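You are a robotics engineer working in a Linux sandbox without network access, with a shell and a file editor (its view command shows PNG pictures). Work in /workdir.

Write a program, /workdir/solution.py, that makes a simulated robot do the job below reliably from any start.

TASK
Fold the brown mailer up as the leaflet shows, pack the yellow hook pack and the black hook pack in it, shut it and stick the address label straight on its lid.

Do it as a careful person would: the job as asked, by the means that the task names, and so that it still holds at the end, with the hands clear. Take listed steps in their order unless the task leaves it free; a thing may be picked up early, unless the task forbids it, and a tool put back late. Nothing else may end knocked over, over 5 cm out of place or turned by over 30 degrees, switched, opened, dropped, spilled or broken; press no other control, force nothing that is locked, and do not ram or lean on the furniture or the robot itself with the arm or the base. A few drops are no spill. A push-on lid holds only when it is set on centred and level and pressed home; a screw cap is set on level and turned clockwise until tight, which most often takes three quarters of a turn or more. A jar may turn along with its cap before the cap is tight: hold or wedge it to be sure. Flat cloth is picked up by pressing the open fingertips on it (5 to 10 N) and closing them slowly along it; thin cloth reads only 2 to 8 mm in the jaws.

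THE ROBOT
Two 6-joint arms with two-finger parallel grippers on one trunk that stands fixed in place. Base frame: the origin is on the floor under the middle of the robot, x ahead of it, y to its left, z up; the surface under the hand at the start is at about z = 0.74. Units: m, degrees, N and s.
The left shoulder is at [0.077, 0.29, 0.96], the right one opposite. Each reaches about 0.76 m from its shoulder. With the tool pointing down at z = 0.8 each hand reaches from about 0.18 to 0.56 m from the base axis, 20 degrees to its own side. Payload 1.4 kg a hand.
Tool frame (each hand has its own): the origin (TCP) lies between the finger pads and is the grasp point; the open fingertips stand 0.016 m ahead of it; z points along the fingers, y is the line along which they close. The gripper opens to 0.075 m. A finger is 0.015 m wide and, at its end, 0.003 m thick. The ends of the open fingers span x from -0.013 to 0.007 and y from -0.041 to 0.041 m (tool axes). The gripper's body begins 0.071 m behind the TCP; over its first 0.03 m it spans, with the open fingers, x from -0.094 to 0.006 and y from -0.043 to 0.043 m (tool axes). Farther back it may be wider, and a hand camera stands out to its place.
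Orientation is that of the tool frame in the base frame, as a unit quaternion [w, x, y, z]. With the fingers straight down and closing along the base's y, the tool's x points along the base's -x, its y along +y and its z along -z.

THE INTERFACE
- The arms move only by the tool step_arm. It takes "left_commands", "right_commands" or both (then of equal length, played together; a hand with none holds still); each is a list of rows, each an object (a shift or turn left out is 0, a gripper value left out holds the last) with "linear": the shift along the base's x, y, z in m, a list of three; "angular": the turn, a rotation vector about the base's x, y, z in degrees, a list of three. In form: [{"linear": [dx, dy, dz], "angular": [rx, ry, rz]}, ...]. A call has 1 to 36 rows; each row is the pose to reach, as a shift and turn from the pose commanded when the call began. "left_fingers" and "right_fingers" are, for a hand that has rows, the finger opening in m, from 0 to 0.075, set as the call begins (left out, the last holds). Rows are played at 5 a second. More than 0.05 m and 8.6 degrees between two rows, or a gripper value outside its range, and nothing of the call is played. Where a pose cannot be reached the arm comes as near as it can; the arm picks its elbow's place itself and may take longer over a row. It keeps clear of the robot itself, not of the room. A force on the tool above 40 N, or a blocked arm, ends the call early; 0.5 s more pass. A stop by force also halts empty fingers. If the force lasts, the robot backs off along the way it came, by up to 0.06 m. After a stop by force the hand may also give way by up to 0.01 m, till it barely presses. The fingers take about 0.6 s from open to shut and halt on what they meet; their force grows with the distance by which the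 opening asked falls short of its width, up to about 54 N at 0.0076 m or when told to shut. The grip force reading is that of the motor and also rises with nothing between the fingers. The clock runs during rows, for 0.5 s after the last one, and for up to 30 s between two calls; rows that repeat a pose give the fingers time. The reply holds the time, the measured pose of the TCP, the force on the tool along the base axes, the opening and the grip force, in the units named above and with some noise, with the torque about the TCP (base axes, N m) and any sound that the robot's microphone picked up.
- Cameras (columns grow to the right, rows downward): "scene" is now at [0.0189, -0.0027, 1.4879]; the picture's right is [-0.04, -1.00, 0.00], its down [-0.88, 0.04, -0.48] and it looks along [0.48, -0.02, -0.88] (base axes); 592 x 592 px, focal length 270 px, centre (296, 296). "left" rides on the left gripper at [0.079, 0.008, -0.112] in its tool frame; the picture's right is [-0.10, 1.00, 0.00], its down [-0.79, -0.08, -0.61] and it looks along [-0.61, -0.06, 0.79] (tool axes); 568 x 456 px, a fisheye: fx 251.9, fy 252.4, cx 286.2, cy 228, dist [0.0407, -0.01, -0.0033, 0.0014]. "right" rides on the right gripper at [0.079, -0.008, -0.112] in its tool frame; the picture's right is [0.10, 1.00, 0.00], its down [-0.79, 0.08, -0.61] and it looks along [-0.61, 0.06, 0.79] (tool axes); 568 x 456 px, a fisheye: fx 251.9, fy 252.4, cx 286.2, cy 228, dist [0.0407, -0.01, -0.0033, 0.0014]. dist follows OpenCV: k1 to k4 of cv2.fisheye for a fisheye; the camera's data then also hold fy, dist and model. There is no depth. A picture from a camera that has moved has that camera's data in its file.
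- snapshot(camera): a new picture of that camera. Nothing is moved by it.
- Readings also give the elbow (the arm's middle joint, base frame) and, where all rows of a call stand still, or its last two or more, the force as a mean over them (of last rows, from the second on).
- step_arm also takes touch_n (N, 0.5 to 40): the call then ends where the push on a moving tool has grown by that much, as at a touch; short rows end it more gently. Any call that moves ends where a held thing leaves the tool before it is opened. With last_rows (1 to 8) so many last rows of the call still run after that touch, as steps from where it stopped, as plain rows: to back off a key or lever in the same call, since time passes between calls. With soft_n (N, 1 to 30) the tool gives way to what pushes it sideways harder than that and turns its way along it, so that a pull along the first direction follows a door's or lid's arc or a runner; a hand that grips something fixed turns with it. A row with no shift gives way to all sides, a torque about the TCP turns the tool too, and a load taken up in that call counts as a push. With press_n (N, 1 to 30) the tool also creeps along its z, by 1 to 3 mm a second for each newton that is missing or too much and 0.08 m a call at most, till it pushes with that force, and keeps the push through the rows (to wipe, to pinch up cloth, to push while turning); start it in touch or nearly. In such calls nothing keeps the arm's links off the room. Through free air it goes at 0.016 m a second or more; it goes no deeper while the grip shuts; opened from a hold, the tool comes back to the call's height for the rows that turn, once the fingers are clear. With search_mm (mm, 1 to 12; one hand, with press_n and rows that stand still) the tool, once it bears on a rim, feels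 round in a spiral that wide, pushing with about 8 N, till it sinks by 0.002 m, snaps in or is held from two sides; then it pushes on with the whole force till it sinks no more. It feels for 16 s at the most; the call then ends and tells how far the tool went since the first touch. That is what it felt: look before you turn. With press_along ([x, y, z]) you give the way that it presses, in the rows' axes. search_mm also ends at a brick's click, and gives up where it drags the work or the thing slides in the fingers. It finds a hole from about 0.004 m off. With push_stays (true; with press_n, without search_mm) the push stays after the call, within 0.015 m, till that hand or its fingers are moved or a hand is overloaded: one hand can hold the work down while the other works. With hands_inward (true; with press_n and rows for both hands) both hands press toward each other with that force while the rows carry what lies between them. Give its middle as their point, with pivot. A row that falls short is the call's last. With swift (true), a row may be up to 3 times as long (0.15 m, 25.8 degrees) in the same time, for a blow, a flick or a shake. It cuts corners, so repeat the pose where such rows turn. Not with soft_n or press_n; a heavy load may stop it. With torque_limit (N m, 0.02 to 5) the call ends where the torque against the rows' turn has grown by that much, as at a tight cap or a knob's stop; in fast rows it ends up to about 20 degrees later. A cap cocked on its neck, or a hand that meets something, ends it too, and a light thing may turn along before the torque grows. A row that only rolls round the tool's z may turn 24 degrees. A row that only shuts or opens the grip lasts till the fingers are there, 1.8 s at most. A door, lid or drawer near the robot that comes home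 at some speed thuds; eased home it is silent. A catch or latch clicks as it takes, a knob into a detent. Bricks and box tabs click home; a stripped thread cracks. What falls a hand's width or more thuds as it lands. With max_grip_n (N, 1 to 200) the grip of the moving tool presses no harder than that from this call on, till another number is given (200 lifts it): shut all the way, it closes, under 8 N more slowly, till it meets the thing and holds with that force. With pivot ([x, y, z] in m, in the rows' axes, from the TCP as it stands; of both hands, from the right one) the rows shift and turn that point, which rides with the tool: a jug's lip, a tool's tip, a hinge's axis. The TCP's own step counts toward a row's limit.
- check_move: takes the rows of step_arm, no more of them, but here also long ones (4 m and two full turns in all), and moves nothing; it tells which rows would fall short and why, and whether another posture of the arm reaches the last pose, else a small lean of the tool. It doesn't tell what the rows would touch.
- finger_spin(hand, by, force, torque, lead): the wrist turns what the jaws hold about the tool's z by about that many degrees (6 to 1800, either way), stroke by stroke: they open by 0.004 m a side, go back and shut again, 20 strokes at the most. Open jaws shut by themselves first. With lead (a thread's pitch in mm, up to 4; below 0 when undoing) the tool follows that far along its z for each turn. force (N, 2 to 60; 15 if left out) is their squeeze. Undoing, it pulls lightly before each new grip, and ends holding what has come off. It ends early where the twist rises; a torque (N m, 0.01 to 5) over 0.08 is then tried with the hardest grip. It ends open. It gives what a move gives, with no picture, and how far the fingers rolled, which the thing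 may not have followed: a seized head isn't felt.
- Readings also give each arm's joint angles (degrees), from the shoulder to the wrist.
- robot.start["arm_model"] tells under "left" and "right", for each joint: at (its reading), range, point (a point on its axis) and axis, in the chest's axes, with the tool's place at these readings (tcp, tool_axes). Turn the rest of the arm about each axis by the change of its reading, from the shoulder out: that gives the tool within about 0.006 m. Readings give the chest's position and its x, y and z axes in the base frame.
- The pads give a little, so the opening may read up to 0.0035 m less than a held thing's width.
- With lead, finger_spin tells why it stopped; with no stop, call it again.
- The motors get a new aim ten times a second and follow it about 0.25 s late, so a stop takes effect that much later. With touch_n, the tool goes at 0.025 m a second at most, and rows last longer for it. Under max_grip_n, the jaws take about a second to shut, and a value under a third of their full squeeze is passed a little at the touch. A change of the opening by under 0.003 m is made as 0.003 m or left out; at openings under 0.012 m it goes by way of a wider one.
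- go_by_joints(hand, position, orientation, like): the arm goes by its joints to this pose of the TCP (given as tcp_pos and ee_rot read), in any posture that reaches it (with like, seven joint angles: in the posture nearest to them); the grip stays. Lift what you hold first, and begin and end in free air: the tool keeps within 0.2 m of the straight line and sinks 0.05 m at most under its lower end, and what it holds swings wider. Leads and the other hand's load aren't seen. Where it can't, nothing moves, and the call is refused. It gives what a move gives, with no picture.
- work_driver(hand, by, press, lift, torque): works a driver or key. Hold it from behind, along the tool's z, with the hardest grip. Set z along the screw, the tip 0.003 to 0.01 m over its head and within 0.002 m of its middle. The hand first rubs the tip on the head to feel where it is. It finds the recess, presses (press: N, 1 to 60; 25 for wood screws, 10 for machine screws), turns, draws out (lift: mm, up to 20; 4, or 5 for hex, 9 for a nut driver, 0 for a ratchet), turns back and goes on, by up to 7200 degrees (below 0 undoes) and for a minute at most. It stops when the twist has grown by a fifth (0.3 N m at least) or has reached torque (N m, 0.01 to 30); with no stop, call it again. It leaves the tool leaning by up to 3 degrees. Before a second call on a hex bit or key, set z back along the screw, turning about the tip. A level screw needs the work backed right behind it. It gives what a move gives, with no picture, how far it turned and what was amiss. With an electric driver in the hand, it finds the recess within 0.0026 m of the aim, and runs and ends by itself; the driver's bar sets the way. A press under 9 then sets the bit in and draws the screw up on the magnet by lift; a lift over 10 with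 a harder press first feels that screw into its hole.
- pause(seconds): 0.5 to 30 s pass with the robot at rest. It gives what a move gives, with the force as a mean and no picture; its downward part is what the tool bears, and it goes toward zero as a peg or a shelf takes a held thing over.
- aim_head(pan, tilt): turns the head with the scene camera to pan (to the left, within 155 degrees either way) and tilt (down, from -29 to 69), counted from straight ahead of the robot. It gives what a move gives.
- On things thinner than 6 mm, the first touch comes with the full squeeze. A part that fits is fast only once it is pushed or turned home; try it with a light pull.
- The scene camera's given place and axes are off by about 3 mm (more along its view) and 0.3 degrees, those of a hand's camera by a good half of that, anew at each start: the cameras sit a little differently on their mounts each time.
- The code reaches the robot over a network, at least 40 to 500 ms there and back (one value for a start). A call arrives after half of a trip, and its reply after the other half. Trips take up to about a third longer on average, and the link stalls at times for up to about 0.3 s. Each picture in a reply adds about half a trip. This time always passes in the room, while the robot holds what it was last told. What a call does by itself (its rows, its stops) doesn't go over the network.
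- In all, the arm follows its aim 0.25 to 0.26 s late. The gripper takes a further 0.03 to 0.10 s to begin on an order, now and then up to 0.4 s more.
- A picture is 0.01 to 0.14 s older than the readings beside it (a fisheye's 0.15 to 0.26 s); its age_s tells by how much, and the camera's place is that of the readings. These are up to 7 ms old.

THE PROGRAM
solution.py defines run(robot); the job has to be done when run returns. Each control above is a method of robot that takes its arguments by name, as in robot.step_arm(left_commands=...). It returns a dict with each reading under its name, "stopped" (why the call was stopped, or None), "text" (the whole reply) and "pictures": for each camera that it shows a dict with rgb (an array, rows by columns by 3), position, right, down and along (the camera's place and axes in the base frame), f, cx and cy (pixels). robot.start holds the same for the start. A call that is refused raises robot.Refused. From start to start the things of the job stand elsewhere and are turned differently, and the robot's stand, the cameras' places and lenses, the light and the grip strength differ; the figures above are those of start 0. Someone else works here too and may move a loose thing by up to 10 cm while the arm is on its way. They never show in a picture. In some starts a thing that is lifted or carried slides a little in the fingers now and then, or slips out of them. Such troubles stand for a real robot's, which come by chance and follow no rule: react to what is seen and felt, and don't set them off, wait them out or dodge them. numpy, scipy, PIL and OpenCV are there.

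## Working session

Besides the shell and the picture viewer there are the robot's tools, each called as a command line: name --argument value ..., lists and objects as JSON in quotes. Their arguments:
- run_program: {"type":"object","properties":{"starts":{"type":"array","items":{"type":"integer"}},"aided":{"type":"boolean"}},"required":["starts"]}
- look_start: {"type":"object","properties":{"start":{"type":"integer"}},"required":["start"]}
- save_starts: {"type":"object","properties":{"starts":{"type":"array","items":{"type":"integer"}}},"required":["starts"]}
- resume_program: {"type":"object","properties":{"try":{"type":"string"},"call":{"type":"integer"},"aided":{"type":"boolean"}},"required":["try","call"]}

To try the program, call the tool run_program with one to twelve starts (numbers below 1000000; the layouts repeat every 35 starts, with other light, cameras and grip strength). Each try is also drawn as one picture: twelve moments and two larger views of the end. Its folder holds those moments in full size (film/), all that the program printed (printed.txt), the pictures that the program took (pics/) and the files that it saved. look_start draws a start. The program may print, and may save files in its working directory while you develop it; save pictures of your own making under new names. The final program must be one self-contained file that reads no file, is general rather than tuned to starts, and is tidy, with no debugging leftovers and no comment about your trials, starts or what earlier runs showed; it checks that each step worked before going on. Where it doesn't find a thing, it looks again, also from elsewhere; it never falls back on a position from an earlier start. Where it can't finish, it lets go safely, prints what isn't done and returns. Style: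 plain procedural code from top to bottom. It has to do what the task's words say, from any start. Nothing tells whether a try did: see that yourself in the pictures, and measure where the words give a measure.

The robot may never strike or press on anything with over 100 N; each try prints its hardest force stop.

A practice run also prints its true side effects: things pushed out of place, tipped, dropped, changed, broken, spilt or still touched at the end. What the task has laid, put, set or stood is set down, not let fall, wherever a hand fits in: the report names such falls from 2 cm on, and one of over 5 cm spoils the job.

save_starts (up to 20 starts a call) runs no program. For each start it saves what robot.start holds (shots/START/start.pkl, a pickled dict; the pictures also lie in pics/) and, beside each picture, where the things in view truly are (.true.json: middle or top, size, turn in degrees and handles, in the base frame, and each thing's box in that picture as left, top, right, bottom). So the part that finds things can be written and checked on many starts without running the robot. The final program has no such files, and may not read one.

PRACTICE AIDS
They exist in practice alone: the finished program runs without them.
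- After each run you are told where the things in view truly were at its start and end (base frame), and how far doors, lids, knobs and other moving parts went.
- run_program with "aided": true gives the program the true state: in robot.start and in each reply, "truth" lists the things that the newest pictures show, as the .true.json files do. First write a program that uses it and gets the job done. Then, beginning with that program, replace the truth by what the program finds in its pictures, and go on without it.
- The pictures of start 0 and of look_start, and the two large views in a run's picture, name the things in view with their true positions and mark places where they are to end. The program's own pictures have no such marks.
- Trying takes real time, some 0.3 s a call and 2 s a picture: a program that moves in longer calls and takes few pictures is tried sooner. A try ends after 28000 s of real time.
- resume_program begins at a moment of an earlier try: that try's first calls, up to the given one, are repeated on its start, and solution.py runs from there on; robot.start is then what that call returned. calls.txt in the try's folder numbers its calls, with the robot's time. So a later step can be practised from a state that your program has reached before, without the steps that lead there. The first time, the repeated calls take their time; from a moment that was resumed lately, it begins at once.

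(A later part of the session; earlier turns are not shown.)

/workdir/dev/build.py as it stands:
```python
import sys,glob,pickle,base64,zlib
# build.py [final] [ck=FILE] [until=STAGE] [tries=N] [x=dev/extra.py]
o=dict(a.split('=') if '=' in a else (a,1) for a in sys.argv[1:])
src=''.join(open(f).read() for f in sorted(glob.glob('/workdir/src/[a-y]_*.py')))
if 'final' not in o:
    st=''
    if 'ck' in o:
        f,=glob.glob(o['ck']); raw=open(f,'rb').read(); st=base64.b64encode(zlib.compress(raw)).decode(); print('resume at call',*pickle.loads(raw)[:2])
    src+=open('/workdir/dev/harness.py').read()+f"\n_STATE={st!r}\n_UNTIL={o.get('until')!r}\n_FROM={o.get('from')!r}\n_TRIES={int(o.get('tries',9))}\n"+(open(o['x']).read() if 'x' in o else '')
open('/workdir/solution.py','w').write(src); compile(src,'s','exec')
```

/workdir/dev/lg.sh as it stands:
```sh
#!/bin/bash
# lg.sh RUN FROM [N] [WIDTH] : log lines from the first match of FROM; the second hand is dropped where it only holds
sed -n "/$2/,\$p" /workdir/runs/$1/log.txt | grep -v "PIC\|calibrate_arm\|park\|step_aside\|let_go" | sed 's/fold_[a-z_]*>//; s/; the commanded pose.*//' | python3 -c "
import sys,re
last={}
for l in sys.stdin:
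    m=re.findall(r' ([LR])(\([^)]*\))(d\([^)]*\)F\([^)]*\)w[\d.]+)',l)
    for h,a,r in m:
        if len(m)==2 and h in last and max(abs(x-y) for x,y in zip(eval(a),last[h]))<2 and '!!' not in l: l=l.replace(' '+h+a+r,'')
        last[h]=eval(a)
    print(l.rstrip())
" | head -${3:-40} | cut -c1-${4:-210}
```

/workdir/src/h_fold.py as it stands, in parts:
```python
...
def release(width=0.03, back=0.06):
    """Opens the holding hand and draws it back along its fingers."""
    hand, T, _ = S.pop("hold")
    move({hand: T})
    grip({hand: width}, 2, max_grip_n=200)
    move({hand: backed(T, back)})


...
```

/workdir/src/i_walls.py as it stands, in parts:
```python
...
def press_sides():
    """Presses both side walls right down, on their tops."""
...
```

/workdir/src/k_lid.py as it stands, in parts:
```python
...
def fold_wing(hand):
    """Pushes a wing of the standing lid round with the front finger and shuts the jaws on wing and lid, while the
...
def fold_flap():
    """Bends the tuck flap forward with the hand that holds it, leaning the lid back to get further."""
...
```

```bash
cd /workdir; dev/lg.sh 086_start0 "^229" 30
```

```text
229 pinch>grip L(53,20,192)d(-3,2,-6)F(-1,1,1)w2.0 |  box-7,-3,+0
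   track 0.86 box-2,-4,+1 at [371.5   3. ] 2
231 hop R(109,-149,153)d(0,-2,4)F(-4,1,0)w54.2 |  box-2,-4,+1
232 fold_wing L(71,20,192)d(-5,1,-3)F(-5,3,6)w2.0 R(116,-149,149)d(0,-2,2)F(-5,2,0)w54.2 | T=-6 box-2,-3,-0
   track 0.82 box+1,-3,+0 at [369.2   3.4] 2
234 fold_wing R(66,-104,128)d(8,-5,-1)F(6,-4,-2)w53.9 | T=-8 rw=22 box-4,-1,-2
RES -8 B=90 T=-8 lo=90 lt=80 li=99 ro=90 rt=94 ri=86 lw=96 rw=22
235 fold_wing R(116,-149,149)d(-1,-0,1)F(-5,2,-1)w54.2 | rw=8 box-4,-1,-2
236 fold_wing L(98,20,185)d(16,-7,19)F(-6,2,10)w2.0 R(128,-149,140)d(-0,-0,-1)F(-4,1,-0)w54.2 | Lid=-8 T=-2 box-2,-2,-1 t7
   track 0.93 box-5,-4,+0 t8 at [372.    5.4] 1
238 fold_wing R(79,-104,130)d(2,-0,1)F(6,-2,-1)w54.2 | Lid=4 T=10 rw=11 box-6,-2,+0 t28
RES -20 F=89 B=90 Lid=4 T=10 lt=80 li=99 ro=90 rt=94 ri=86 lw=96 rw=11
239 fold_wing R(128,-149,140)d(1,-1,0)F(-5,2,0)w54.2 | T=14 rw=7 box-6,-2,+0 t31
240 fold_wing L(26,20,189)d(-35,27,-35)F(4,-2,2)w2.0 R(94,-149,157)d(-0,0,-0)F(6,-1,-1)w54.2 | T=2 box-17,+11,+1 t5
   track 0.64 box-5,+0,+1 t4 at [359.   14.6] 1
242 fold_wing R(44,-104,118)d(9,-5,3)F(6,-3,1)w53.9 | Lid=15 T=-4 rw=23 box-7,+0,+1 t1
RES 12 B=91 Lid=15 T=-4 lo=90 lt=80 li=99 ro=90 rt=94 ri=86 lw=96 rw=23
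243 fold_wing R(94,-149,157)d(1,1,-1)F(6,-2,0)w54.2 | rw=8 box-7,+0,+1
===== end t=527 cpu=1 B=91 Lid=15 T=-5 lo=90 lt=80 li=99 ro=90 rt=94 ri=86 lw=96 rw=8
```

```bash
cd /workdir; cat > dev/x21.py <<'E'
def fold_left_wing():
    fold_wing('right'); release(0.04); fold_wing('left'); fold_flap()
def fold_right_wing_and_flap(): press_sides(); raise _Stop
E
python3 dev/build.py ck='runs/079_start0/ck_*_put_in_pack_yellow.pkl' from=fold_left_wing tries=1 x=dev/x21.py
```

```text
resume at call 181 put_in_pack_yellow
```

resume_program --try "079_start0" --call 181 --aided true

```text
start 0: the program ran to its end; ended at 419 s after 13 calls; force stops 0; side effects: sample box flap is still touched; picture: runs/087_start0/film.png
truly, at the start (base frame, m): brown mailer middle [0.391, 0.018, 0.741], turned -100.0 degrees; hook pack middle [0.32, 0.259, 0.749], turned -74.0 degrees; brown mailer inside top [0.395, 0.017, 0.743], turned -100.0 degrees; hook pack middle [0.467, 0.33, 0.749], turned 12.0 degrees; address label middle [0.5, -0.372, 0.815], turned -109.0 degrees; brown mailer right front ear middle [0.287, -0.075, 0.741], turned to -0.0 degrees (shut 90.0, open 0.0); brown mailer right outer wall middle [0.37, -0.099, 0.741], turned to -0.0 degrees (shut 90.0, open 0.0); brown mailer right wall top middle [0.364, -0.133, 0.741], turned to 0.0 degrees (shut 90.0, open 0.0); brown mailer right inner wall middle [0.358, -0.165, 0.741], turned to 0.0 degrees (shut 90.0, open 0.0); brown mailer front wall middle [0.306, 0.033, 0.741], turned to 0.0 degrees (shut 90.0, open 0.0); brown mailer right back ear middle [0.456, -0.106, 0.741], turned to 0.0 degrees (shut 90.0, open 0.0); brown mailer left front ear middle [0.327, 0.141, 0.741],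 turned to -0.0 degrees (shut 90.0, open 0.0); brown mailer back wall middle [0.477, 0.002, 0.741], turned to -0.0 degrees (shut 90.0, open 0.0); brown mailer left outer wall middle [0.413, 0.135, 0.741], turned to -0.0 degrees (shut 90.0, open 0.0); brown mailer left wall top middle [0.419, 0.168, 0.741], turned to 0.0 degrees (shut 90.0, open 0.0); brown mailer left inner wall middle [0.425, 0.201, 0.741], turned to 0.0 degrees (shut 90.0, open 0.0)
truly, at the end (base frame, m): brown mailer middle [0.358, -0.001, 0.743], turned -88.0 degrees; hook pack middle [0.32, 0.259, 0.749], turned -74.0 degrees; brown mailer inside top [0.362, -0.001, 0.745], turned -88.0 degrees; hook pack middle [0.467, 0.33, 0.749], turned 12.0 degrees; address label middle [0.5, -0.372, 0.815], turned -109.0 degrees; brown mailer tuck flap middle [0.421, 0.001, 0.939], turned to 0.9 degrees (shut 90.0, open 0.0); brown mailer lid middle [0.418, 0.001, 0.857], turned to -1.5 degrees (shut 90.0, open 0.0); brown mailer left lid wing middle [0.41, 0.1, 0.858], turned to 12.6 degrees (shut 90.0, open 0.0); brown mailer right lid wing middle [0.413, -0.097, 0.858], turned to 23.2 degrees (shut 90.0, open 0.0); brown mailer right wall top middle [0.363, -0.086, 0.805], turned to 85.8 degrees (shut 90.0, open 0.0); brown mailer left wall top middle [0.357, 0.084, 0.805], turned to 79.7 degrees (shut 90.0, open 0.0); brown mailer right outer wall middle [0.362, -0.089, 0.774], turned to 89.6 degrees (shut 90.0, open 0.0); brown mailer right inner wall middle [0.361, -0.082, 0.775], turned to 93.5 degrees (shut 90.0, open 0.0); brown mailer back wall middle [0.415, 0.001, 0.772], turned to 90.7 degrees (shut 90.0, open 0.0); brown mailer left inner wall middle [0.356, 0.08, 0.776], turned to 99.5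 degrees (shut 90.0, open 0.0); brown mailer left outer wall middle [0.355, 0.087, 0.774], turned to 89.6 degrees (shut 90.0, open 0.0)
truly, parts that move: brown mailer right front ear turns from 90 (shut) to 0 (open) degrees: -0 at the start, -0 to -0 on the way, -0 at the end; brown mailer right outer wall turns from 90 (shut) to 0 (open) degrees: -0 at the start, -0 to 89.6 on the way, 89.6 at the end; brown mailer right wall top turns from 90 (shut) to 0 (open) degrees: 0 at the start, 0 to 85.8 on the way, 85.8 at the end; brown mailer right inner wall turns from 90 (shut) to 0 (open) degrees: 0 at the start, 0 to 93.5 on the way, 93.5 at the end; brown mailer front wall turns from 90 (shut) to 0 (open) degrees: 0 at the start, 0 to 90.3 on the way, 90.3 at the end; brown mailer right back ear turns from 90 (shut) to 0 (open) degrees: 0 at the start, 0 to 0 on the way, 0 at the end; brown mailer left front ear turns from 90 (shut) to 0 (open) degrees: -0 at the start, -0 to -0 on the way, -0 at the end; brown mailer back wall turns from 90 (shut) to 0 (open) degrees: -0 at the start, -0 to 91.3 on the way, 90.7 at the end
[193] fold_left_wing B=91 Lid=-2 T=1 lo=90 lt=80 li=100 ro=90 rt=86 ri=94 lw=13 rw=23
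Failed('the right wing was not folded')
calls 194 t=418 B=91 Lid=-2 T=1 lo=90 lt=80 li=100 ro=90 rt=86 ri=94 lw=13 rw=23
```

```bash
cd /workdir; dev/lg.sh 087_start0 "=====" 42 180
```

```text
===== fold_left_wing t=0 lfe=90 rfe=90 rbe=90 lo=90 lt=80 li=100 ro=90 rt=86 ri=94 lw=13 rw=-1
   track 0.96 box-4,-3,-0 lid 0/0 at [390.5   3.5] 3
184 pinch>hop L(52,49,233)d(-3,1,-2)F(-6,2,-2)w60.3 | B=89 box-4,-3,-0
185 pinch L(53,20,192)d(-4,3,-2)F(-1,1,1)w60.3 |  box-4,-3,-0
186 pinch>grip L(53,20,192)d(-5,4,-5)F(-1,1,1)w2.0 |  box-11,-4,-0
   track 0.94 box-2,-5,-0 at [381.7   3.6] 3
188 hop R(103,-154,153)d(-2,-1,-1)F(-4,2,0)w54.2 |  box-3,-4,-0
189 fold_wing L(62,19,192)d(-18,10,-5)F(1,2,4)w2.0 R(55,-53,125)d(20,-11,3)F(-6,-5,1)w54.2 | T=-5 rw=23 box-17,+5,-2
190 fold_wing R(53,-45,125)d(9,-8,1)F(4,-2,-0)w0.0 | T=-1 box-18,+2,-1 t2
191 fold_wing | B=91 Lid=4 T=-10 box-21,+4,-2
192 fold_wing R(46,-130,149)d(-0,-0,-1)F(-3,1,-1)w53.9 | Lid=-2 T=0 box-25,-3,-1 t2
FAILED Failed('the right wing was not folded') B=91 Lid=-2 T=1 lo=90 lt=80 li=100 ro=90 rt=86 ri=94 lw=13 rw=23
===== end t=418 cpu=1 B=91 Lid=-2 T=1 lo=90 lt=80 li=100 ro=90 rt=86 ri=94 lw=13 rw=23
```

```bash
cd /workdir; ls; wc -l src/*; ls runs | tail -8; cat src/k_lid.py
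```

```text
dev
pics
runs
shots
solution.py
src
src_old
start0
  176 src/a_base.py
  208 src/b_motion.py
  181 src/c_camera.py
   95 src/d_blank.py
  182 src/e_setup.py
   87 src/f_model.py
   90 src/g_things.py
  246 src/h_fold.py
  130 src/i_walls.py
   53 src/j_packs.py
   69 src/k_lid.py
   62 src/l_label.py
   78 src/m_job.py
 1657 total
080_start0
081_start0
082_start0
083_start0
084_start0
085_start0
086_start0
087_start0


# ---------------------------------------------------------------- the lid

def on_flap(hand, angle, lid, lean):
    """The pose of jaws that hold the tuck flap from above, at these angles of flap and lid."""
    point = apply(placings({"lid": lid, "flap": angle})["flap"], (0.2475, 0.02 * SIDE[hand], CARD / 2))
    return slanted(hand, point, lean, angle + lid + S["angles"]["back"] - 90, 90)


def fold_wing(hand):
    """Pushes a wing of the standing lid round with the front finger and shuts the jaws on wing and lid, while the
    other hand holds the lid by its flap. So sharp a fold springs back to about square."""
    holder, name, along, width = other(hand), hand + " wing", -SIDE[hand] * 0.18, 0.054
    step_aside(*HANDS)
    track("lid")
    lid = S["angles"]["lid"]
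    S["lean"] = easiest(holder, lambda lean: [backed(on_flap(holder, 0, lid, lean), 0.05)], (35, 42, 49, 56, 63))
    held = on_flap(holder, 0, lid, S["lean"])
    pinch(holder, held, 0.06, 0.22, back=0.05)
    S["hold"] = holder, held, 2.5
    track()
    front = lambda a: slanted(hand, on_arc(name, a, 0.036, along, np.interp(a, (60, 100), (0.0045, 0.0015))), 60, 0, 90, -width / 2)
    hop(hand, backed(front(-30), 0.055), 0.13, width)
    work(hand, [front(-30)] + [(front(a), spring(name, a) / 0.036 * tangent(name, a)) for a in range(0, 136, 15)], speed=0.07)
    shut = slanted(hand, on_arc(name, 180, 0.032, along, 0.0015), 60, 0, 90)
    work(hand, [shut], fingers={hand: 0}, rest=10)
    thickness = opening(hand)
    work(hand, [shut], fingers={hand: width}, rest=2)
    work(hand, [front(a) for a in (135, 115, 95, 80)] + [backed(front(80), 0.05)], speed=0.1)
    S["angles"][name] = 96
    step_aside(hand)
    require(0.004 < thickness < 0.012, f"the {hand} wing was not folded")


def fold_flap():
    """Bends the tuck flap forward with the hand that holds it, leaning the lid back to get further."""
    hand, _, force = S["hold"]
    lid = S["angles"]["lid"]
    way = [(on_flap(hand, flap, lid - 0.2 * flap, S["lean"]), (0, 0, -force)) for flap in (0, 20, 40, 60, 75, 90)]
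    move({hand: way}, speed=0.08, rest=6)
    move({hand: [way[-2], way[-3], (on_flap(hand, 52, lid - 4, S["lean"]), (0, 0, -force))]}, speed=0.08)
    S["hold"] = hand, S["aim"][hand], 0
    release(0.04)
    S["angles"].update(flap=50, lid=lid - 4)


def shut_lid():
    """Pushes the flap in with the front finger and leads the lid down till the flap is behind the front wall;
    then presses the lid home with the rear finger."""
    hand = max(HANDS, key=lambda h: ease(h, slanted(h, (0.02, 0, 0.17), 25, -10, 90)))
    s = SIDE[hand]

    def on_tuck(lid, flap, pitch, lean=25):
        point = apply(placings({"lid": lid, "flap": flap})["flap"], (0.2635, 0.01 * s, -0.001))
        return slanted(hand, point, lean, pitch, 90, -0.021)

    on_lid = lambda lid, pitch: slanted(hand, on_arc("lid", lid, 0.076, 0.01 * s, 0.0025), 25, pitch, 90, 0.021)
    hop(hand, on_tuck(0, 15, 0, 35), 0.25, 0.042)
    move({hand: [on_tuck(*way) for way in ((0, 40, 0, 35), (0, 60, 0, 35), (0, 80, 0, 30), (0, 95, -5), (0, 110, -10), (15, 112, -5),
                                           (30, 112, 5), (45, 112, 20), (55, 112, 30), (62, 112, 37), (68, 110, 42))]}, speed=0.05)
    move({hand: [on_lid(72, 30), on_lid(78, 12), on_lid(84, 0), on_lid(89, -8)]}, speed=0.05)
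    move({hand: [(on_lid(90, -8), (0, 0, -6))]}, rest=3)
    gap = tool(hand)[2, 3] - on_lid(90, -8)[2, 3]
    move({hand: [on_lid(90, -8), raised(on_lid(90, -8), 0.08)]}, speed=0.08)
    S["angles"].update(lid=90, flap=90)
    step_aside(hand)
    track("lid")
    require(gap < 0.012 and S["angles"]["lid"] > 70, "the lid did not shut")
```

```bash
cd /workdir; cat src/f_model.py; cat src/m_job.py
```

```text
# ---------------------------------------------------------------- the mailer's panels

def make_panels():
    """For each panel: its parent, its crease (x out along the flat panel, z up) and its corners in the flat blank."""
    panels = {}

    def add(name, parent, origin, heading, outline):
        crease = pose(rz(heading), (origin[0] / 1000, origin[1] / 1000, CARD / 2))
        panels[name] = parent, crease, np.array([(x / 1000, y / 1000, z) for x, y in outline for z in (0, CARD)])

    def both(half):
        return half + [(x, -y) for x, y in half[::-1]]

    add("floor", None, (0, 0), 0, both([(-56.5, 88), (56.5, 88)]))
    add("front", "floor", (-56.5, 0), 180, both([(-117.5, 85), (-56.5, 85)]))
    add("back", "floor", (56.5, 0), 0, both([(56.5, 85), (117.5, 85)]))
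    add("lid", "back", (117.5, 0), 0, both([(117.5, 77), (227.5, 77)]))
    add("flap", "lid", (227.5, 0), 0, both([(227.5, 73), (267, 73), (278, 69), (282, 58)]))
    ear = [(60, 85), (60, 138), (101, 138), (116, 116), (116, 85)]
    for hand, s in SIDE.items():
        for name, parent, y, outline in (
                ("front ear", "front", 85, [(-x, y) for x, y in ear]), ("back ear", "back", 85, ear),
                ("wing", "lid", 77, [(119, 77), (119, 83), (130, 102), (145, 114), (168, 128), (201, 128), (219.5, 77)]),
                ("outer", "floor", 88.2, [(-57.5, 88.2), (-57.5, 149.3), (57.5, 149.3), (57.5, 88.2)]),
                ("top", hand + " outer", 149.3, [(-52.5, 149.3), (-52.5, 156.1), (52.5, 156.1), (52.5, 149.3)]),
                ("inner", hand + " top", 156.1, [(-52.5, 156.1), (-49.5, 216), (49.5, 216), (52.5, 156.1)])):
            add(f"{hand} {name}", parent, (0, s * y), s * 90, [(x, s * y) for x, y in outline])
    return panels


PANELS = make_panels()
UNCREASE = {name: inv(crease) for name, (_, crease, _) in PANELS.items()}


def placings(changes=None):
    """For each panel the transform from the flat blank to the folded mailer, with these changes to the known angles."""
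    angles, out = {**S["angles"], **(changes or {})}, {None: np.eye(4)}
    for name, (parent, crease, _) in PANELS.items():
        out[name] = out[parent] @ crease @ pose(ry(-angles[name])) @ UNCREASE[name] if angles[name] else out[parent]
    return out


def crease_frame(name, angle=0.0):
    """The frame of a panel at this angle, in the mailer's frame: x from its crease outward, z the way it folds."""
    return placings()[PANELS[name][0]] @ PANELS[name][1] @ pose(ry(-angle))


def on_arc(name, angle, radius, along=0.0, behind=0.0):
    """The point, in the mailer's frame, that lies behind a panel's middle plane when its crease is at this angle."""
    return apply(crease_frame(name, angle), (radius, along, -behind))


def mailer_edges():
    """Points along the edges of all panels."""
    placed = placings()
    return np.vstack([apply(S["box"] @ placed[name], np.linspace(corners, np.roll(corners, 2, 0), 4).reshape(-1, 3)[1::2])
                      for name, (_, _, corners) in PANELS.items()])


def track(*names, also=None):
    """Measures anew where the mailer stands, and the angles of the named creases, which may also be these others."""
    picture = look("scene")

    def solids_of(x):
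        box, placed = nudged(S["box"], x), placings({n: S["angles"][n] + a for n, a in zip(names, x[3:])})
        return [apply(box @ placed[n], corners) for n, (_, _, corners) in PANELS.items()]

    for _ in range(3):
        starts = [0] + [np.r_[0, 0, 0, [also[n] - S["angles"][n] if n in also else 0 for n in names]]] * 1 if also else [0]
        points = np.vstack([solid for start in starts for solid in solids_of(np.zeros(3 + len(names)) + start)])
        centre = (points.min(0) + points.max(0)) / 2
        radius = np.linalg.norm(points - centre, axis=1).max() + 0.05
        x, agreement = fit_solids([picture], card_vote, centre, radius, solids_of, vec(10, 10, 4, *[12] * len(names)), starts)
        S["box"] = nudged(S["box"], x)
        S["angles"].update({n: S["angles"][n] + a for n, a in zip(names, x[3:])})
        if np.hypot(x[0], x[1]) < 25 and agreement > 0.7:
            break
    return agreement


def find_mailer():
    """Finds the mailer again after a step has failed, also where it has been moved."""
    if "box" in S:
        park(*HANDS)
        track("front", "back", "lid")


# ---------------------------------------------------------------- the job

def keep_trying(step, *args):
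    """Does a step; where it fails, clears the hands, finds the mailer again and starts the step anew."""
    for tries_left in (3, 2, 1, 0):
        try:
            return step(*args)
        except (Failed, S["robot"].Refused) as trouble:
            if not tries_left:
                raise Failed(str(trouble))
            print(f"Trying again: {trouble}.")
            clear_hands()
            find_mailer()


def clear_hands():
    """Sets down a pack that is carried, lets go of the mailer and takes both hands up."""
    S.pop("hold", None)
    for hand in HANDS:
        for _ in range(3):
            try:
                if hand == "left" and "carried" in S and opening(hand) > 0.04:
                    hop(hand, raised(S["carried"], 0.004), 0.1)
                S.pop("carried", None)
                move({hand: S["aim"][hand]})
                grip({hand: min(0.075, opening(hand) + 0.02)}, max_grip_n=200)
                clear = backed(S["aim"][hand], 0.05)
                if clear[2, 3] < TABLE + 0.3 and joints_for(hand, clear)[1] > 0:
                    move({hand: clear})
                move({hand: at_least(S["aim"][hand], 0.1)})
                park(hand)
                break
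            except (Failed, S["robot"].Refused) as trouble:
                print(f"While clearing the {hand} hand: {trouble}.")


def fold_front_wall():
    if S["angles"]["front"] < 10:
        make_ready()
        lift_front_wall(S["ear hand"])
    if S["angles"]["front"] < 42:
        raise_front_wall(S["ear hand"])


def fold_back_wall():
    fold_front_wall()
    if S["angles"]["back"] < 32:
        lift_lid(choose_place(FOLDING_POSES, FEET)[0])
    raise_back_wall()


def fold_left_wing():
    fold_wing("left")
    release(0.04)


def fold_right_wing_and_flap():
    fold_wing("right")
    fold_flap()


def run(robot):
    steps = [("survey the table", survey), ("fold the front wall", fold_front_wall), ("fold the back wall", fold_back_wall),
             ("fold the left side", fold_side, "left"), ("lock the left side", lock_side, "left"),
             ("fold the right side", fold_side, "right"), ("lock the right side", lock_side, "right"), ("press the sides home", press_sides),
             ("pack the yellow hook pack", put_in_pack, "yellow"), ("pack the black hook pack", put_in_pack, "black"),
             ("fold the left wing", fold_left_wing), ("fold the right wing and the flap", fold_right_wing_and_flap),
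             ("shut the lid", shut_lid), ("stick the label on", stick_label)]
    begin(robot)
    try:
        while steps:
            keep_trying(*steps[0][1:])
            steps.pop(0)
    except Failed as trouble:
        print(f"Giving up: {trouble}. Not done: {', '.join(step[0] for step in steps)}.")
        clear_hands()
```

```bash
cd /workdir; cat src/h_fold.py
```

```text
# ---------------------------------------------------------------- working on the mailer

def slanted(hand, tip, lean, pitch=0, roll=0, finger=0.0):
    """The pose of a hand that leans out to its own side and points forward by pitch, with its fingertips at tip in the
    mailer's frame. Its camera faces the front at roll 0 and its own side at roll 90. With open jaws, finger leads from
    their middle to the fingertip meant: above 0 the outer one at roll 0, the rear one at roll 90."""
    s = SIDE[hand]
    R = ry(-pitch) @ rx(-s * lean) @ rz(-s * roll)
    return S["box"] @ hand_pose(tip, R @ (0, 0, -1), R @ (-1, 0, 0), TIP + vec(0, s * finger, 0))


def easiest(hand, poses_for, choices):
    """The first of the choices whose poses the arm reaches with ease; else the one that comes nearest to that."""
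    return max(choices, key=lambda choice: min(8, *(ease(hand, T) for T in poses_for(choice))))


def along_box(v):
    return S["box"][:3, :3] @ np.asarray(v, float)


def outward(name, angle):
    return along_box(crease_frame(name, angle)[:3, 0])


def tangent(name, angle):
    return along_box(crease_frame(name, angle)[:3, 2])


def hold(hand, u, v, lean, pitch=0, roll=0, force=23, width=0):
    """Presses the mailer onto the table with the fingertips, with this force or as hard as the soft wrist allows."""
    T = slanted(hand, (u, v, CARD), lean, pitch, roll)
    q = motor_joints(hand, T)[0]
    force *= min(1, 22 / angle_between(arm_frames(hand, q)[4], arm_frames(hand, q + wind_up(hand, q, vec(0, 0, -force)))[4]))
    hop(hand, raised(T, 0.025), width=width)
    move({hand: [T, (T, (0, 0, -force))]}, speed=0.08)
    S["hold"] = hand, T, force


def let_go(height):
    hand, T, _ = S.pop("hold")
    move({hand: [T, raised(T, height)]}, speed=0.12)


def release(width=0.03, back=0.06):
    """Opens the holding hand and draws it back along its fingers."""
    hand, T, _ = S.pop("hold")
    move({hand: T})
    grip({hand: width}, 2, max_grip_n=200)
    move({hand: backed(T, back)})


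def work(hand, steps, **options):
    """Moves a hand through poses and forces, while the holding hand pushes the other way."""
    steps = [step if isinstance(step, tuple) else (step, np.zeros(3)) for step in steps]
    paths = {hand: steps}
    if "hold" in S:
        holder, T, force = S["hold"]
        twist = lambda U, push: np.cross(apply(U, TIP) - apply(T, TIP), push)[2] / STIFFNESS[5]
        paths[holder] = [(hand_pose(apply(T, TIP), *(rz(-twist(U, push)) @ T[:3, [2, 0]]).T), vec(-0.7 * push[0], -0.7 * push[1], -force))
                         for U, push in steps]
    move(paths, **options)


def insist(hand, limit, rest):
    """Pushes harder, up to a limit, till the fingertips are where they are aimed."""
    for _ in range(2):
        q = motor_joints(hand, S["aim"][hand])[0]
        tip = lambda force: apply(arm_frames(hand, q + wind_up(hand, q, force))[4], TIP)
        give = np.stack([tip(0.1 * axis) - tip(np.zeros(3)) for axis in np.eye(3)], 1) / 0.1
        push = S["push"][hand] + np.linalg.solve(give, apply(S["aim"][hand], TIP) - apply(tool(hand), TIP))
        work(hand, [(S["aim"][hand], push * min(1, limit / np.linalg.norm(push)))], rest=rest)


def spring(name, angle):
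    """The moment (N m) with which a crease resists at this angle."""
    length = np.ptp(apply(UNCREASE[name], PANELS[name][2])[:, 1])
    return 0.014 * length * np.clip(angle - S["angles"][name], 0, 8 + 0.39 * max(angle, 0))


def bend(hand, name, radius, way, rest=0):
    """Pushes a panel round its crease with the shut fingertips.
    way: rows of the angle, the place along the crease, and the hand's lean, pitch and roll."""
    way = np.array(way, float)
    legs = [np.linspace(a, b, 1 + max(1, int(abs(b[0] - a[0]) / 12)))[1:] for a, b in zip(way, way[1:])]
    work(hand, [(slanted(hand, on_arc(name, angle, radius, along, 0.0045), *attitude), spring(name, angle) / radius * tangent(name, angle))
                for angle, along, *attitude in np.vstack([way[:1]] + legs)], speed=0.07, rest=rest)


def step_aside(*hands):
    """Takes the hands out to their sides, from where they do not hide the mailer."""
    ways = {}
    for hand in hands:
        up = at_least(S["aim"][hand], 0.09)
        ways[hand] = [up] + swing(hand, up, slanted(hand, (0, SIDE[hand] * 0.21, 0.13), 15, 15, 45))
    move(ways, speed=0.22)
    for hand in hands:
        renew_command(hand)


# ---------------------------------------------------------------- the front and the back wall

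def flick(hand, name):
    """Pushes a fingertip against a flat ear's edge and drags the edge up, so that it stays a little up.
    Gives how much higher than thought the fingertip felt the table."""
    edge = lambda a, r=0.053: slanted(hand, on_arc(name, a, r, SIDE[hand] * 0.08, 0.0015), 8, finger=0.03)
    beside = edge(0, 0.06)
    hop(hand, raised(beside, 0.03), width=0.06)
    move({hand: [raised(beside, 0.008), beside, (beside, (0, 0, -3))]}, speed=0.06, rest=1)
    level = tool(hand)[2, 3] - beside[2, 3]
    start, down, inward = raised(beside, level), vec(0, 0, -1.5), -5 * outward(name, 0)
    work(hand, [raised(start, 0.002), start, (start, down), (raised(edge(0), level), down + inward)], speed=0.02, rest=2)
    work(hand, [(raised(edge(0), level), inward)], rest=2)
    work(hand, [(raised(edge(a), level), 1.2 * tangent(name, a) - 5 * outward(name, a)) for a in (8, 16, 24, 32)], speed=0.03, rest=8)
    work(hand, [raised(edge(32), level), raised(edge(32, 0.065), level)], speed=0.08)
    return level


def lift_front_wall(hand):
    """Gets under a front ear, pinches it and lifts the front wall off the table by it."""
    s, name = SIDE[hand], hand + " front ear"
    hold(other(hand), -0.015, s * -0.02, 40, -8)
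    level = flick(hand, name)
    under = lambda a, r, u, lean, width: raised(slanted(hand, on_arc(name, a, r, s * u, 0.0015), lean, finger=width / 2), level)
    work(hand, [raised(under(0, 0.066, 0.082, 25, 0.03), 0.015)], fingers={hand: 0.03})
    work(hand, [raised(under(0, r, 0.082, 30, 0.03), 0.0015) for r in (0.064, 0.045)], speed=0.04)
    work(hand, [under(20, 0.04, 0.085, 38, 0.03), under(35, 0.032, 0.088, 42, 0.03), under(48, 0.026, 0.09, 42, 0.018)], speed=0.05)
    pinched = under(48, 0.026, 0.09, 42, 0.003)
    work(hand, [pinched], fingers={hand: 0}, rest=3)
    require(opening(hand) > 0.001, "the front ear was not caught")
    turned = lambda a: S["box"] @ crease_frame("front", a) @ inv(S["box"] @ crease_frame("front")) @ pinched
    work(hand, [(turned(a), vec(0, 0, 2.5)) for a in (5, 15, 30, 40)], speed=0.05, rest=8)
    work(hand, [turned(20)])
    work(hand, [turned(20)], fingers={hand: 0.02}, rest=2)
    work(hand, [backed(turned(20), 0.06)])
    let_go(0.06)
    S["angles"].update({"front": 19, name: 25})
    step_aside(*HANDS)
    track("front")
    require(S["angles"]["front"] > 10, "the front wall did not stay off the table")


def raise_front_wall(hand):
    """Pushes the lifted front wall up by its edge, with the front finger, and on past upright."""
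    along, start, width = -SIDE[hand] * 0.03, S["angles"]["front"], 0.05
    hold(other(hand), 0.048, SIDE[hand] * -0.04, 40)
    finger_at = lambda point, lean=25, pitch=8: slanted(hand, point, lean, pitch, 90, -width / 2)
    at_edge = lambda a, out=0.0: backed(finger_at(on_arc("front", a, 0.061, along, 0.0015) - (out, 0, 0)), -0.011)
    on_face = lambda a, radius, behind: finger_at(on_arc("front", a, radius, along, behind), 30)
    hop(hand, raised(at_edge(start, 0.012), 0.04), width=width)
    work(hand, [at_edge(start, 0.012), at_edge(start, 0.002)]
         + [(at_edge(a), along_box(4 * ry(-min(30, 90 - a))[:, 0])) for a in np.linspace(start + 2, 70, 4)], speed=0.06)
    work(hand, [(on_face(a, 0.049, 0.0015), spring("front", a) / 0.049 * tangent("front", a)) for a in (85, 98, 112)], speed=0.07, rest=10)
    work(hand, [on_face(80, 0.05, 0.002), on_face(50, 0.055, 0.003), raised(on_face(50, 0.055, 0.003), 0.05)])
    let_go(0.09)
    S["angles"]["front"] = 59
    step_aside(*HANDS)
    track("front")
    require(S["angles"]["front"] > 42, "the front wall did not stay up")


def pinch(hand, T, width, over, back=0.055):
    """Comes along the fingers to pose T and shuts the jaws on the card there."""
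    hop(hand, backed(T, back), over, width)
    move({hand: T}, speed=0.1)
    grip({hand: 0})
    require(opening(hand) > 0.001, f"the {hand} hand did not catch the card")


def on_wing(back, lid, fold):
    """The pose, in the mailer's frame, of the left jaws on the lid's wing: at these slopes of the back wall and the lid,
    and this fold of the wing."""
    return placings({"back": back, "lid": lid - back, "left wing": fold})["left wing"] @ hand_pose((0.168, 0.09, 0.0015), (-0.06, -1, 0))


def lift_lid(place):
    """Lifts the blank by its front wall and trails it to a place, takes the wing of the lid that is then off the table,
    sets the blank down and pulls the lid up."""
    hand, holder = "left", "right"
    angle = max(S["angles"]["front"], 66)
    grasp = inv(S["box"]) @ slanted(holder, on_arc("front", angle, 0.032, 0.03), 30, 90 - angle, 90)
    drooping = pose(ry(19), (-0.003, 0, -0.023)) @ on_wing(4, 10, 22)
    aloft = easiest(hand, lambda T: [T @ drooping], [place @ pose(rz(yaw) @ rx(15), (0, -0.02, 0.1)) for yaw in (0, 7, 14, 21)])
    pinch(holder, S["box"] @ grasp, 0.06, 0.1)
    hop(hand, backed(aloft @ drooping, 0.07), 0.1, 0.066)
    move({holder: [raised(S["box"] @ grasp, 0.03), aloft @ grasp]}, speed=0.1, rest=2)
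    move({hand: aloft @ drooping}, speed=0.1)
    grip({hand: 0})
    caught = opening(hand) > 0.001
    S["box"] = place
    move({holder: [raised(place @ grasp, 0.04), place @ grasp],
          hand: [raised(place @ on_wing(12, 12, 24), 0.025), place @ on_wing(24, 24, 26)]}, speed=0.08)
    require(caught, "the lid's wing was not caught")
    S["hold"] = holder, place @ grasp, 0
    release(0.05, 0.045)
    hold(holder, -0.02, 0, 15, 20, 90, force=15)
    S["angles"].update({"back": 22, "lid": 2, "left wing": 26})
    track()
    bent = lambda a: np.sign(a) * min(abs(a), 8 + 0.37 * abs(a))
    work(hand, [(S["box"] @ on_wing(back, lid, fold), (0.057 * bent(back) - 0.049 * bent(lid - back)) * tangent("back", back))
                for back, lid, fold in ((24, 24, 26), (42, 39, 26), (60, 54, 23), (80, 70, 20), (100, 86, 18))], speed=0.07, rest=3)
    work(hand, [S["box"] @ on_wing(75, 70, 15), S["box"] @ on_wing(52, 52, 12)], speed=0.07)
    work(hand, [S["aim"][hand]], fingers={hand: 0.03}, rest=2)
    work(hand, [backed(S["aim"][hand], 0.06)])
    let_go(0.09)
    S["angles"].update({"back": 46, "lid": 0, "left wing": 10})
    step_aside(*HANDS)
    track("back", also={"back": 0})
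    require(S["angles"]["back"] > 30, "the lid did not stay up")


def behind_lid(hand, angle, radius, pitch, v=0.058):
    """The pose of shut fingers that come from the side behind the lid, at this angle of the back wall."""
    return slanted(hand, on_arc("back", angle, radius, SIDE[hand] * v, 0.0065), np.interp(angle, (122, 160), (62, 32)), pitch)


def push_lid(hand, way, rest=0):
    """Pushes the back wall round its crease by the lid. way: rows of the angle, the radius and the hand's pitch."""
    work(hand, [(behind_lid(hand, angle, radius, pitch), spring("back", angle) / radius * tangent("back", angle))
                for angle, radius, pitch in way], speed=0.08, rest=rest)


def leave_lid(hand, *angles):
    """Lets the back wall spring back through these angles and takes the fingers out to the side."""
    work(hand, [behind_lid(hand, angle, 0.084, max(0, 70 - angle)) for angle in angles]
         + [behind_lid(hand, angles[-1], 0.084, max(0, 70 - angles[-1]), 0.15)], speed=0.1)


def raise_back_wall():
    """Bends the back wall far over, by the lid, so that it comes to rest about upright."""
    start = min(S["angles"]["back"] - 12, 60)
    hold("right", -0.012, -0.14, 45, 0, 90, force=17, width=0.07)
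    go("left", behind_lid("left", start, 0.084, 20, 0.15), 0)
    push_lid("left", [(start, 0.084, 20), (70, 0.082, 8), (90, 0.08, 0), (105, 0.08, 0), (122, 0.078, 5)], 1)
    rest, S["angles"]["back"] = S["angles"]["back"], 118
    track()
    S["angles"]["back"] = rest
    push_lid("left", [(122, 0.078, 5), (137, 0.078, 10), (150, 0.076, 15), (168, 0.074, 15)], 2)
    insist("left", 12, rest=3)
    leave_lid("left", 150, 135, 120, 100, 76)
    let_go(0.09)
    S["angles"].update({"back": 88, "left back ear": -18, "right back ear": -18})
    step_aside(*HANDS)
    track("front", "back")
    require(S["angles"]["back"] > 64, "the back wall did not stay up")
```

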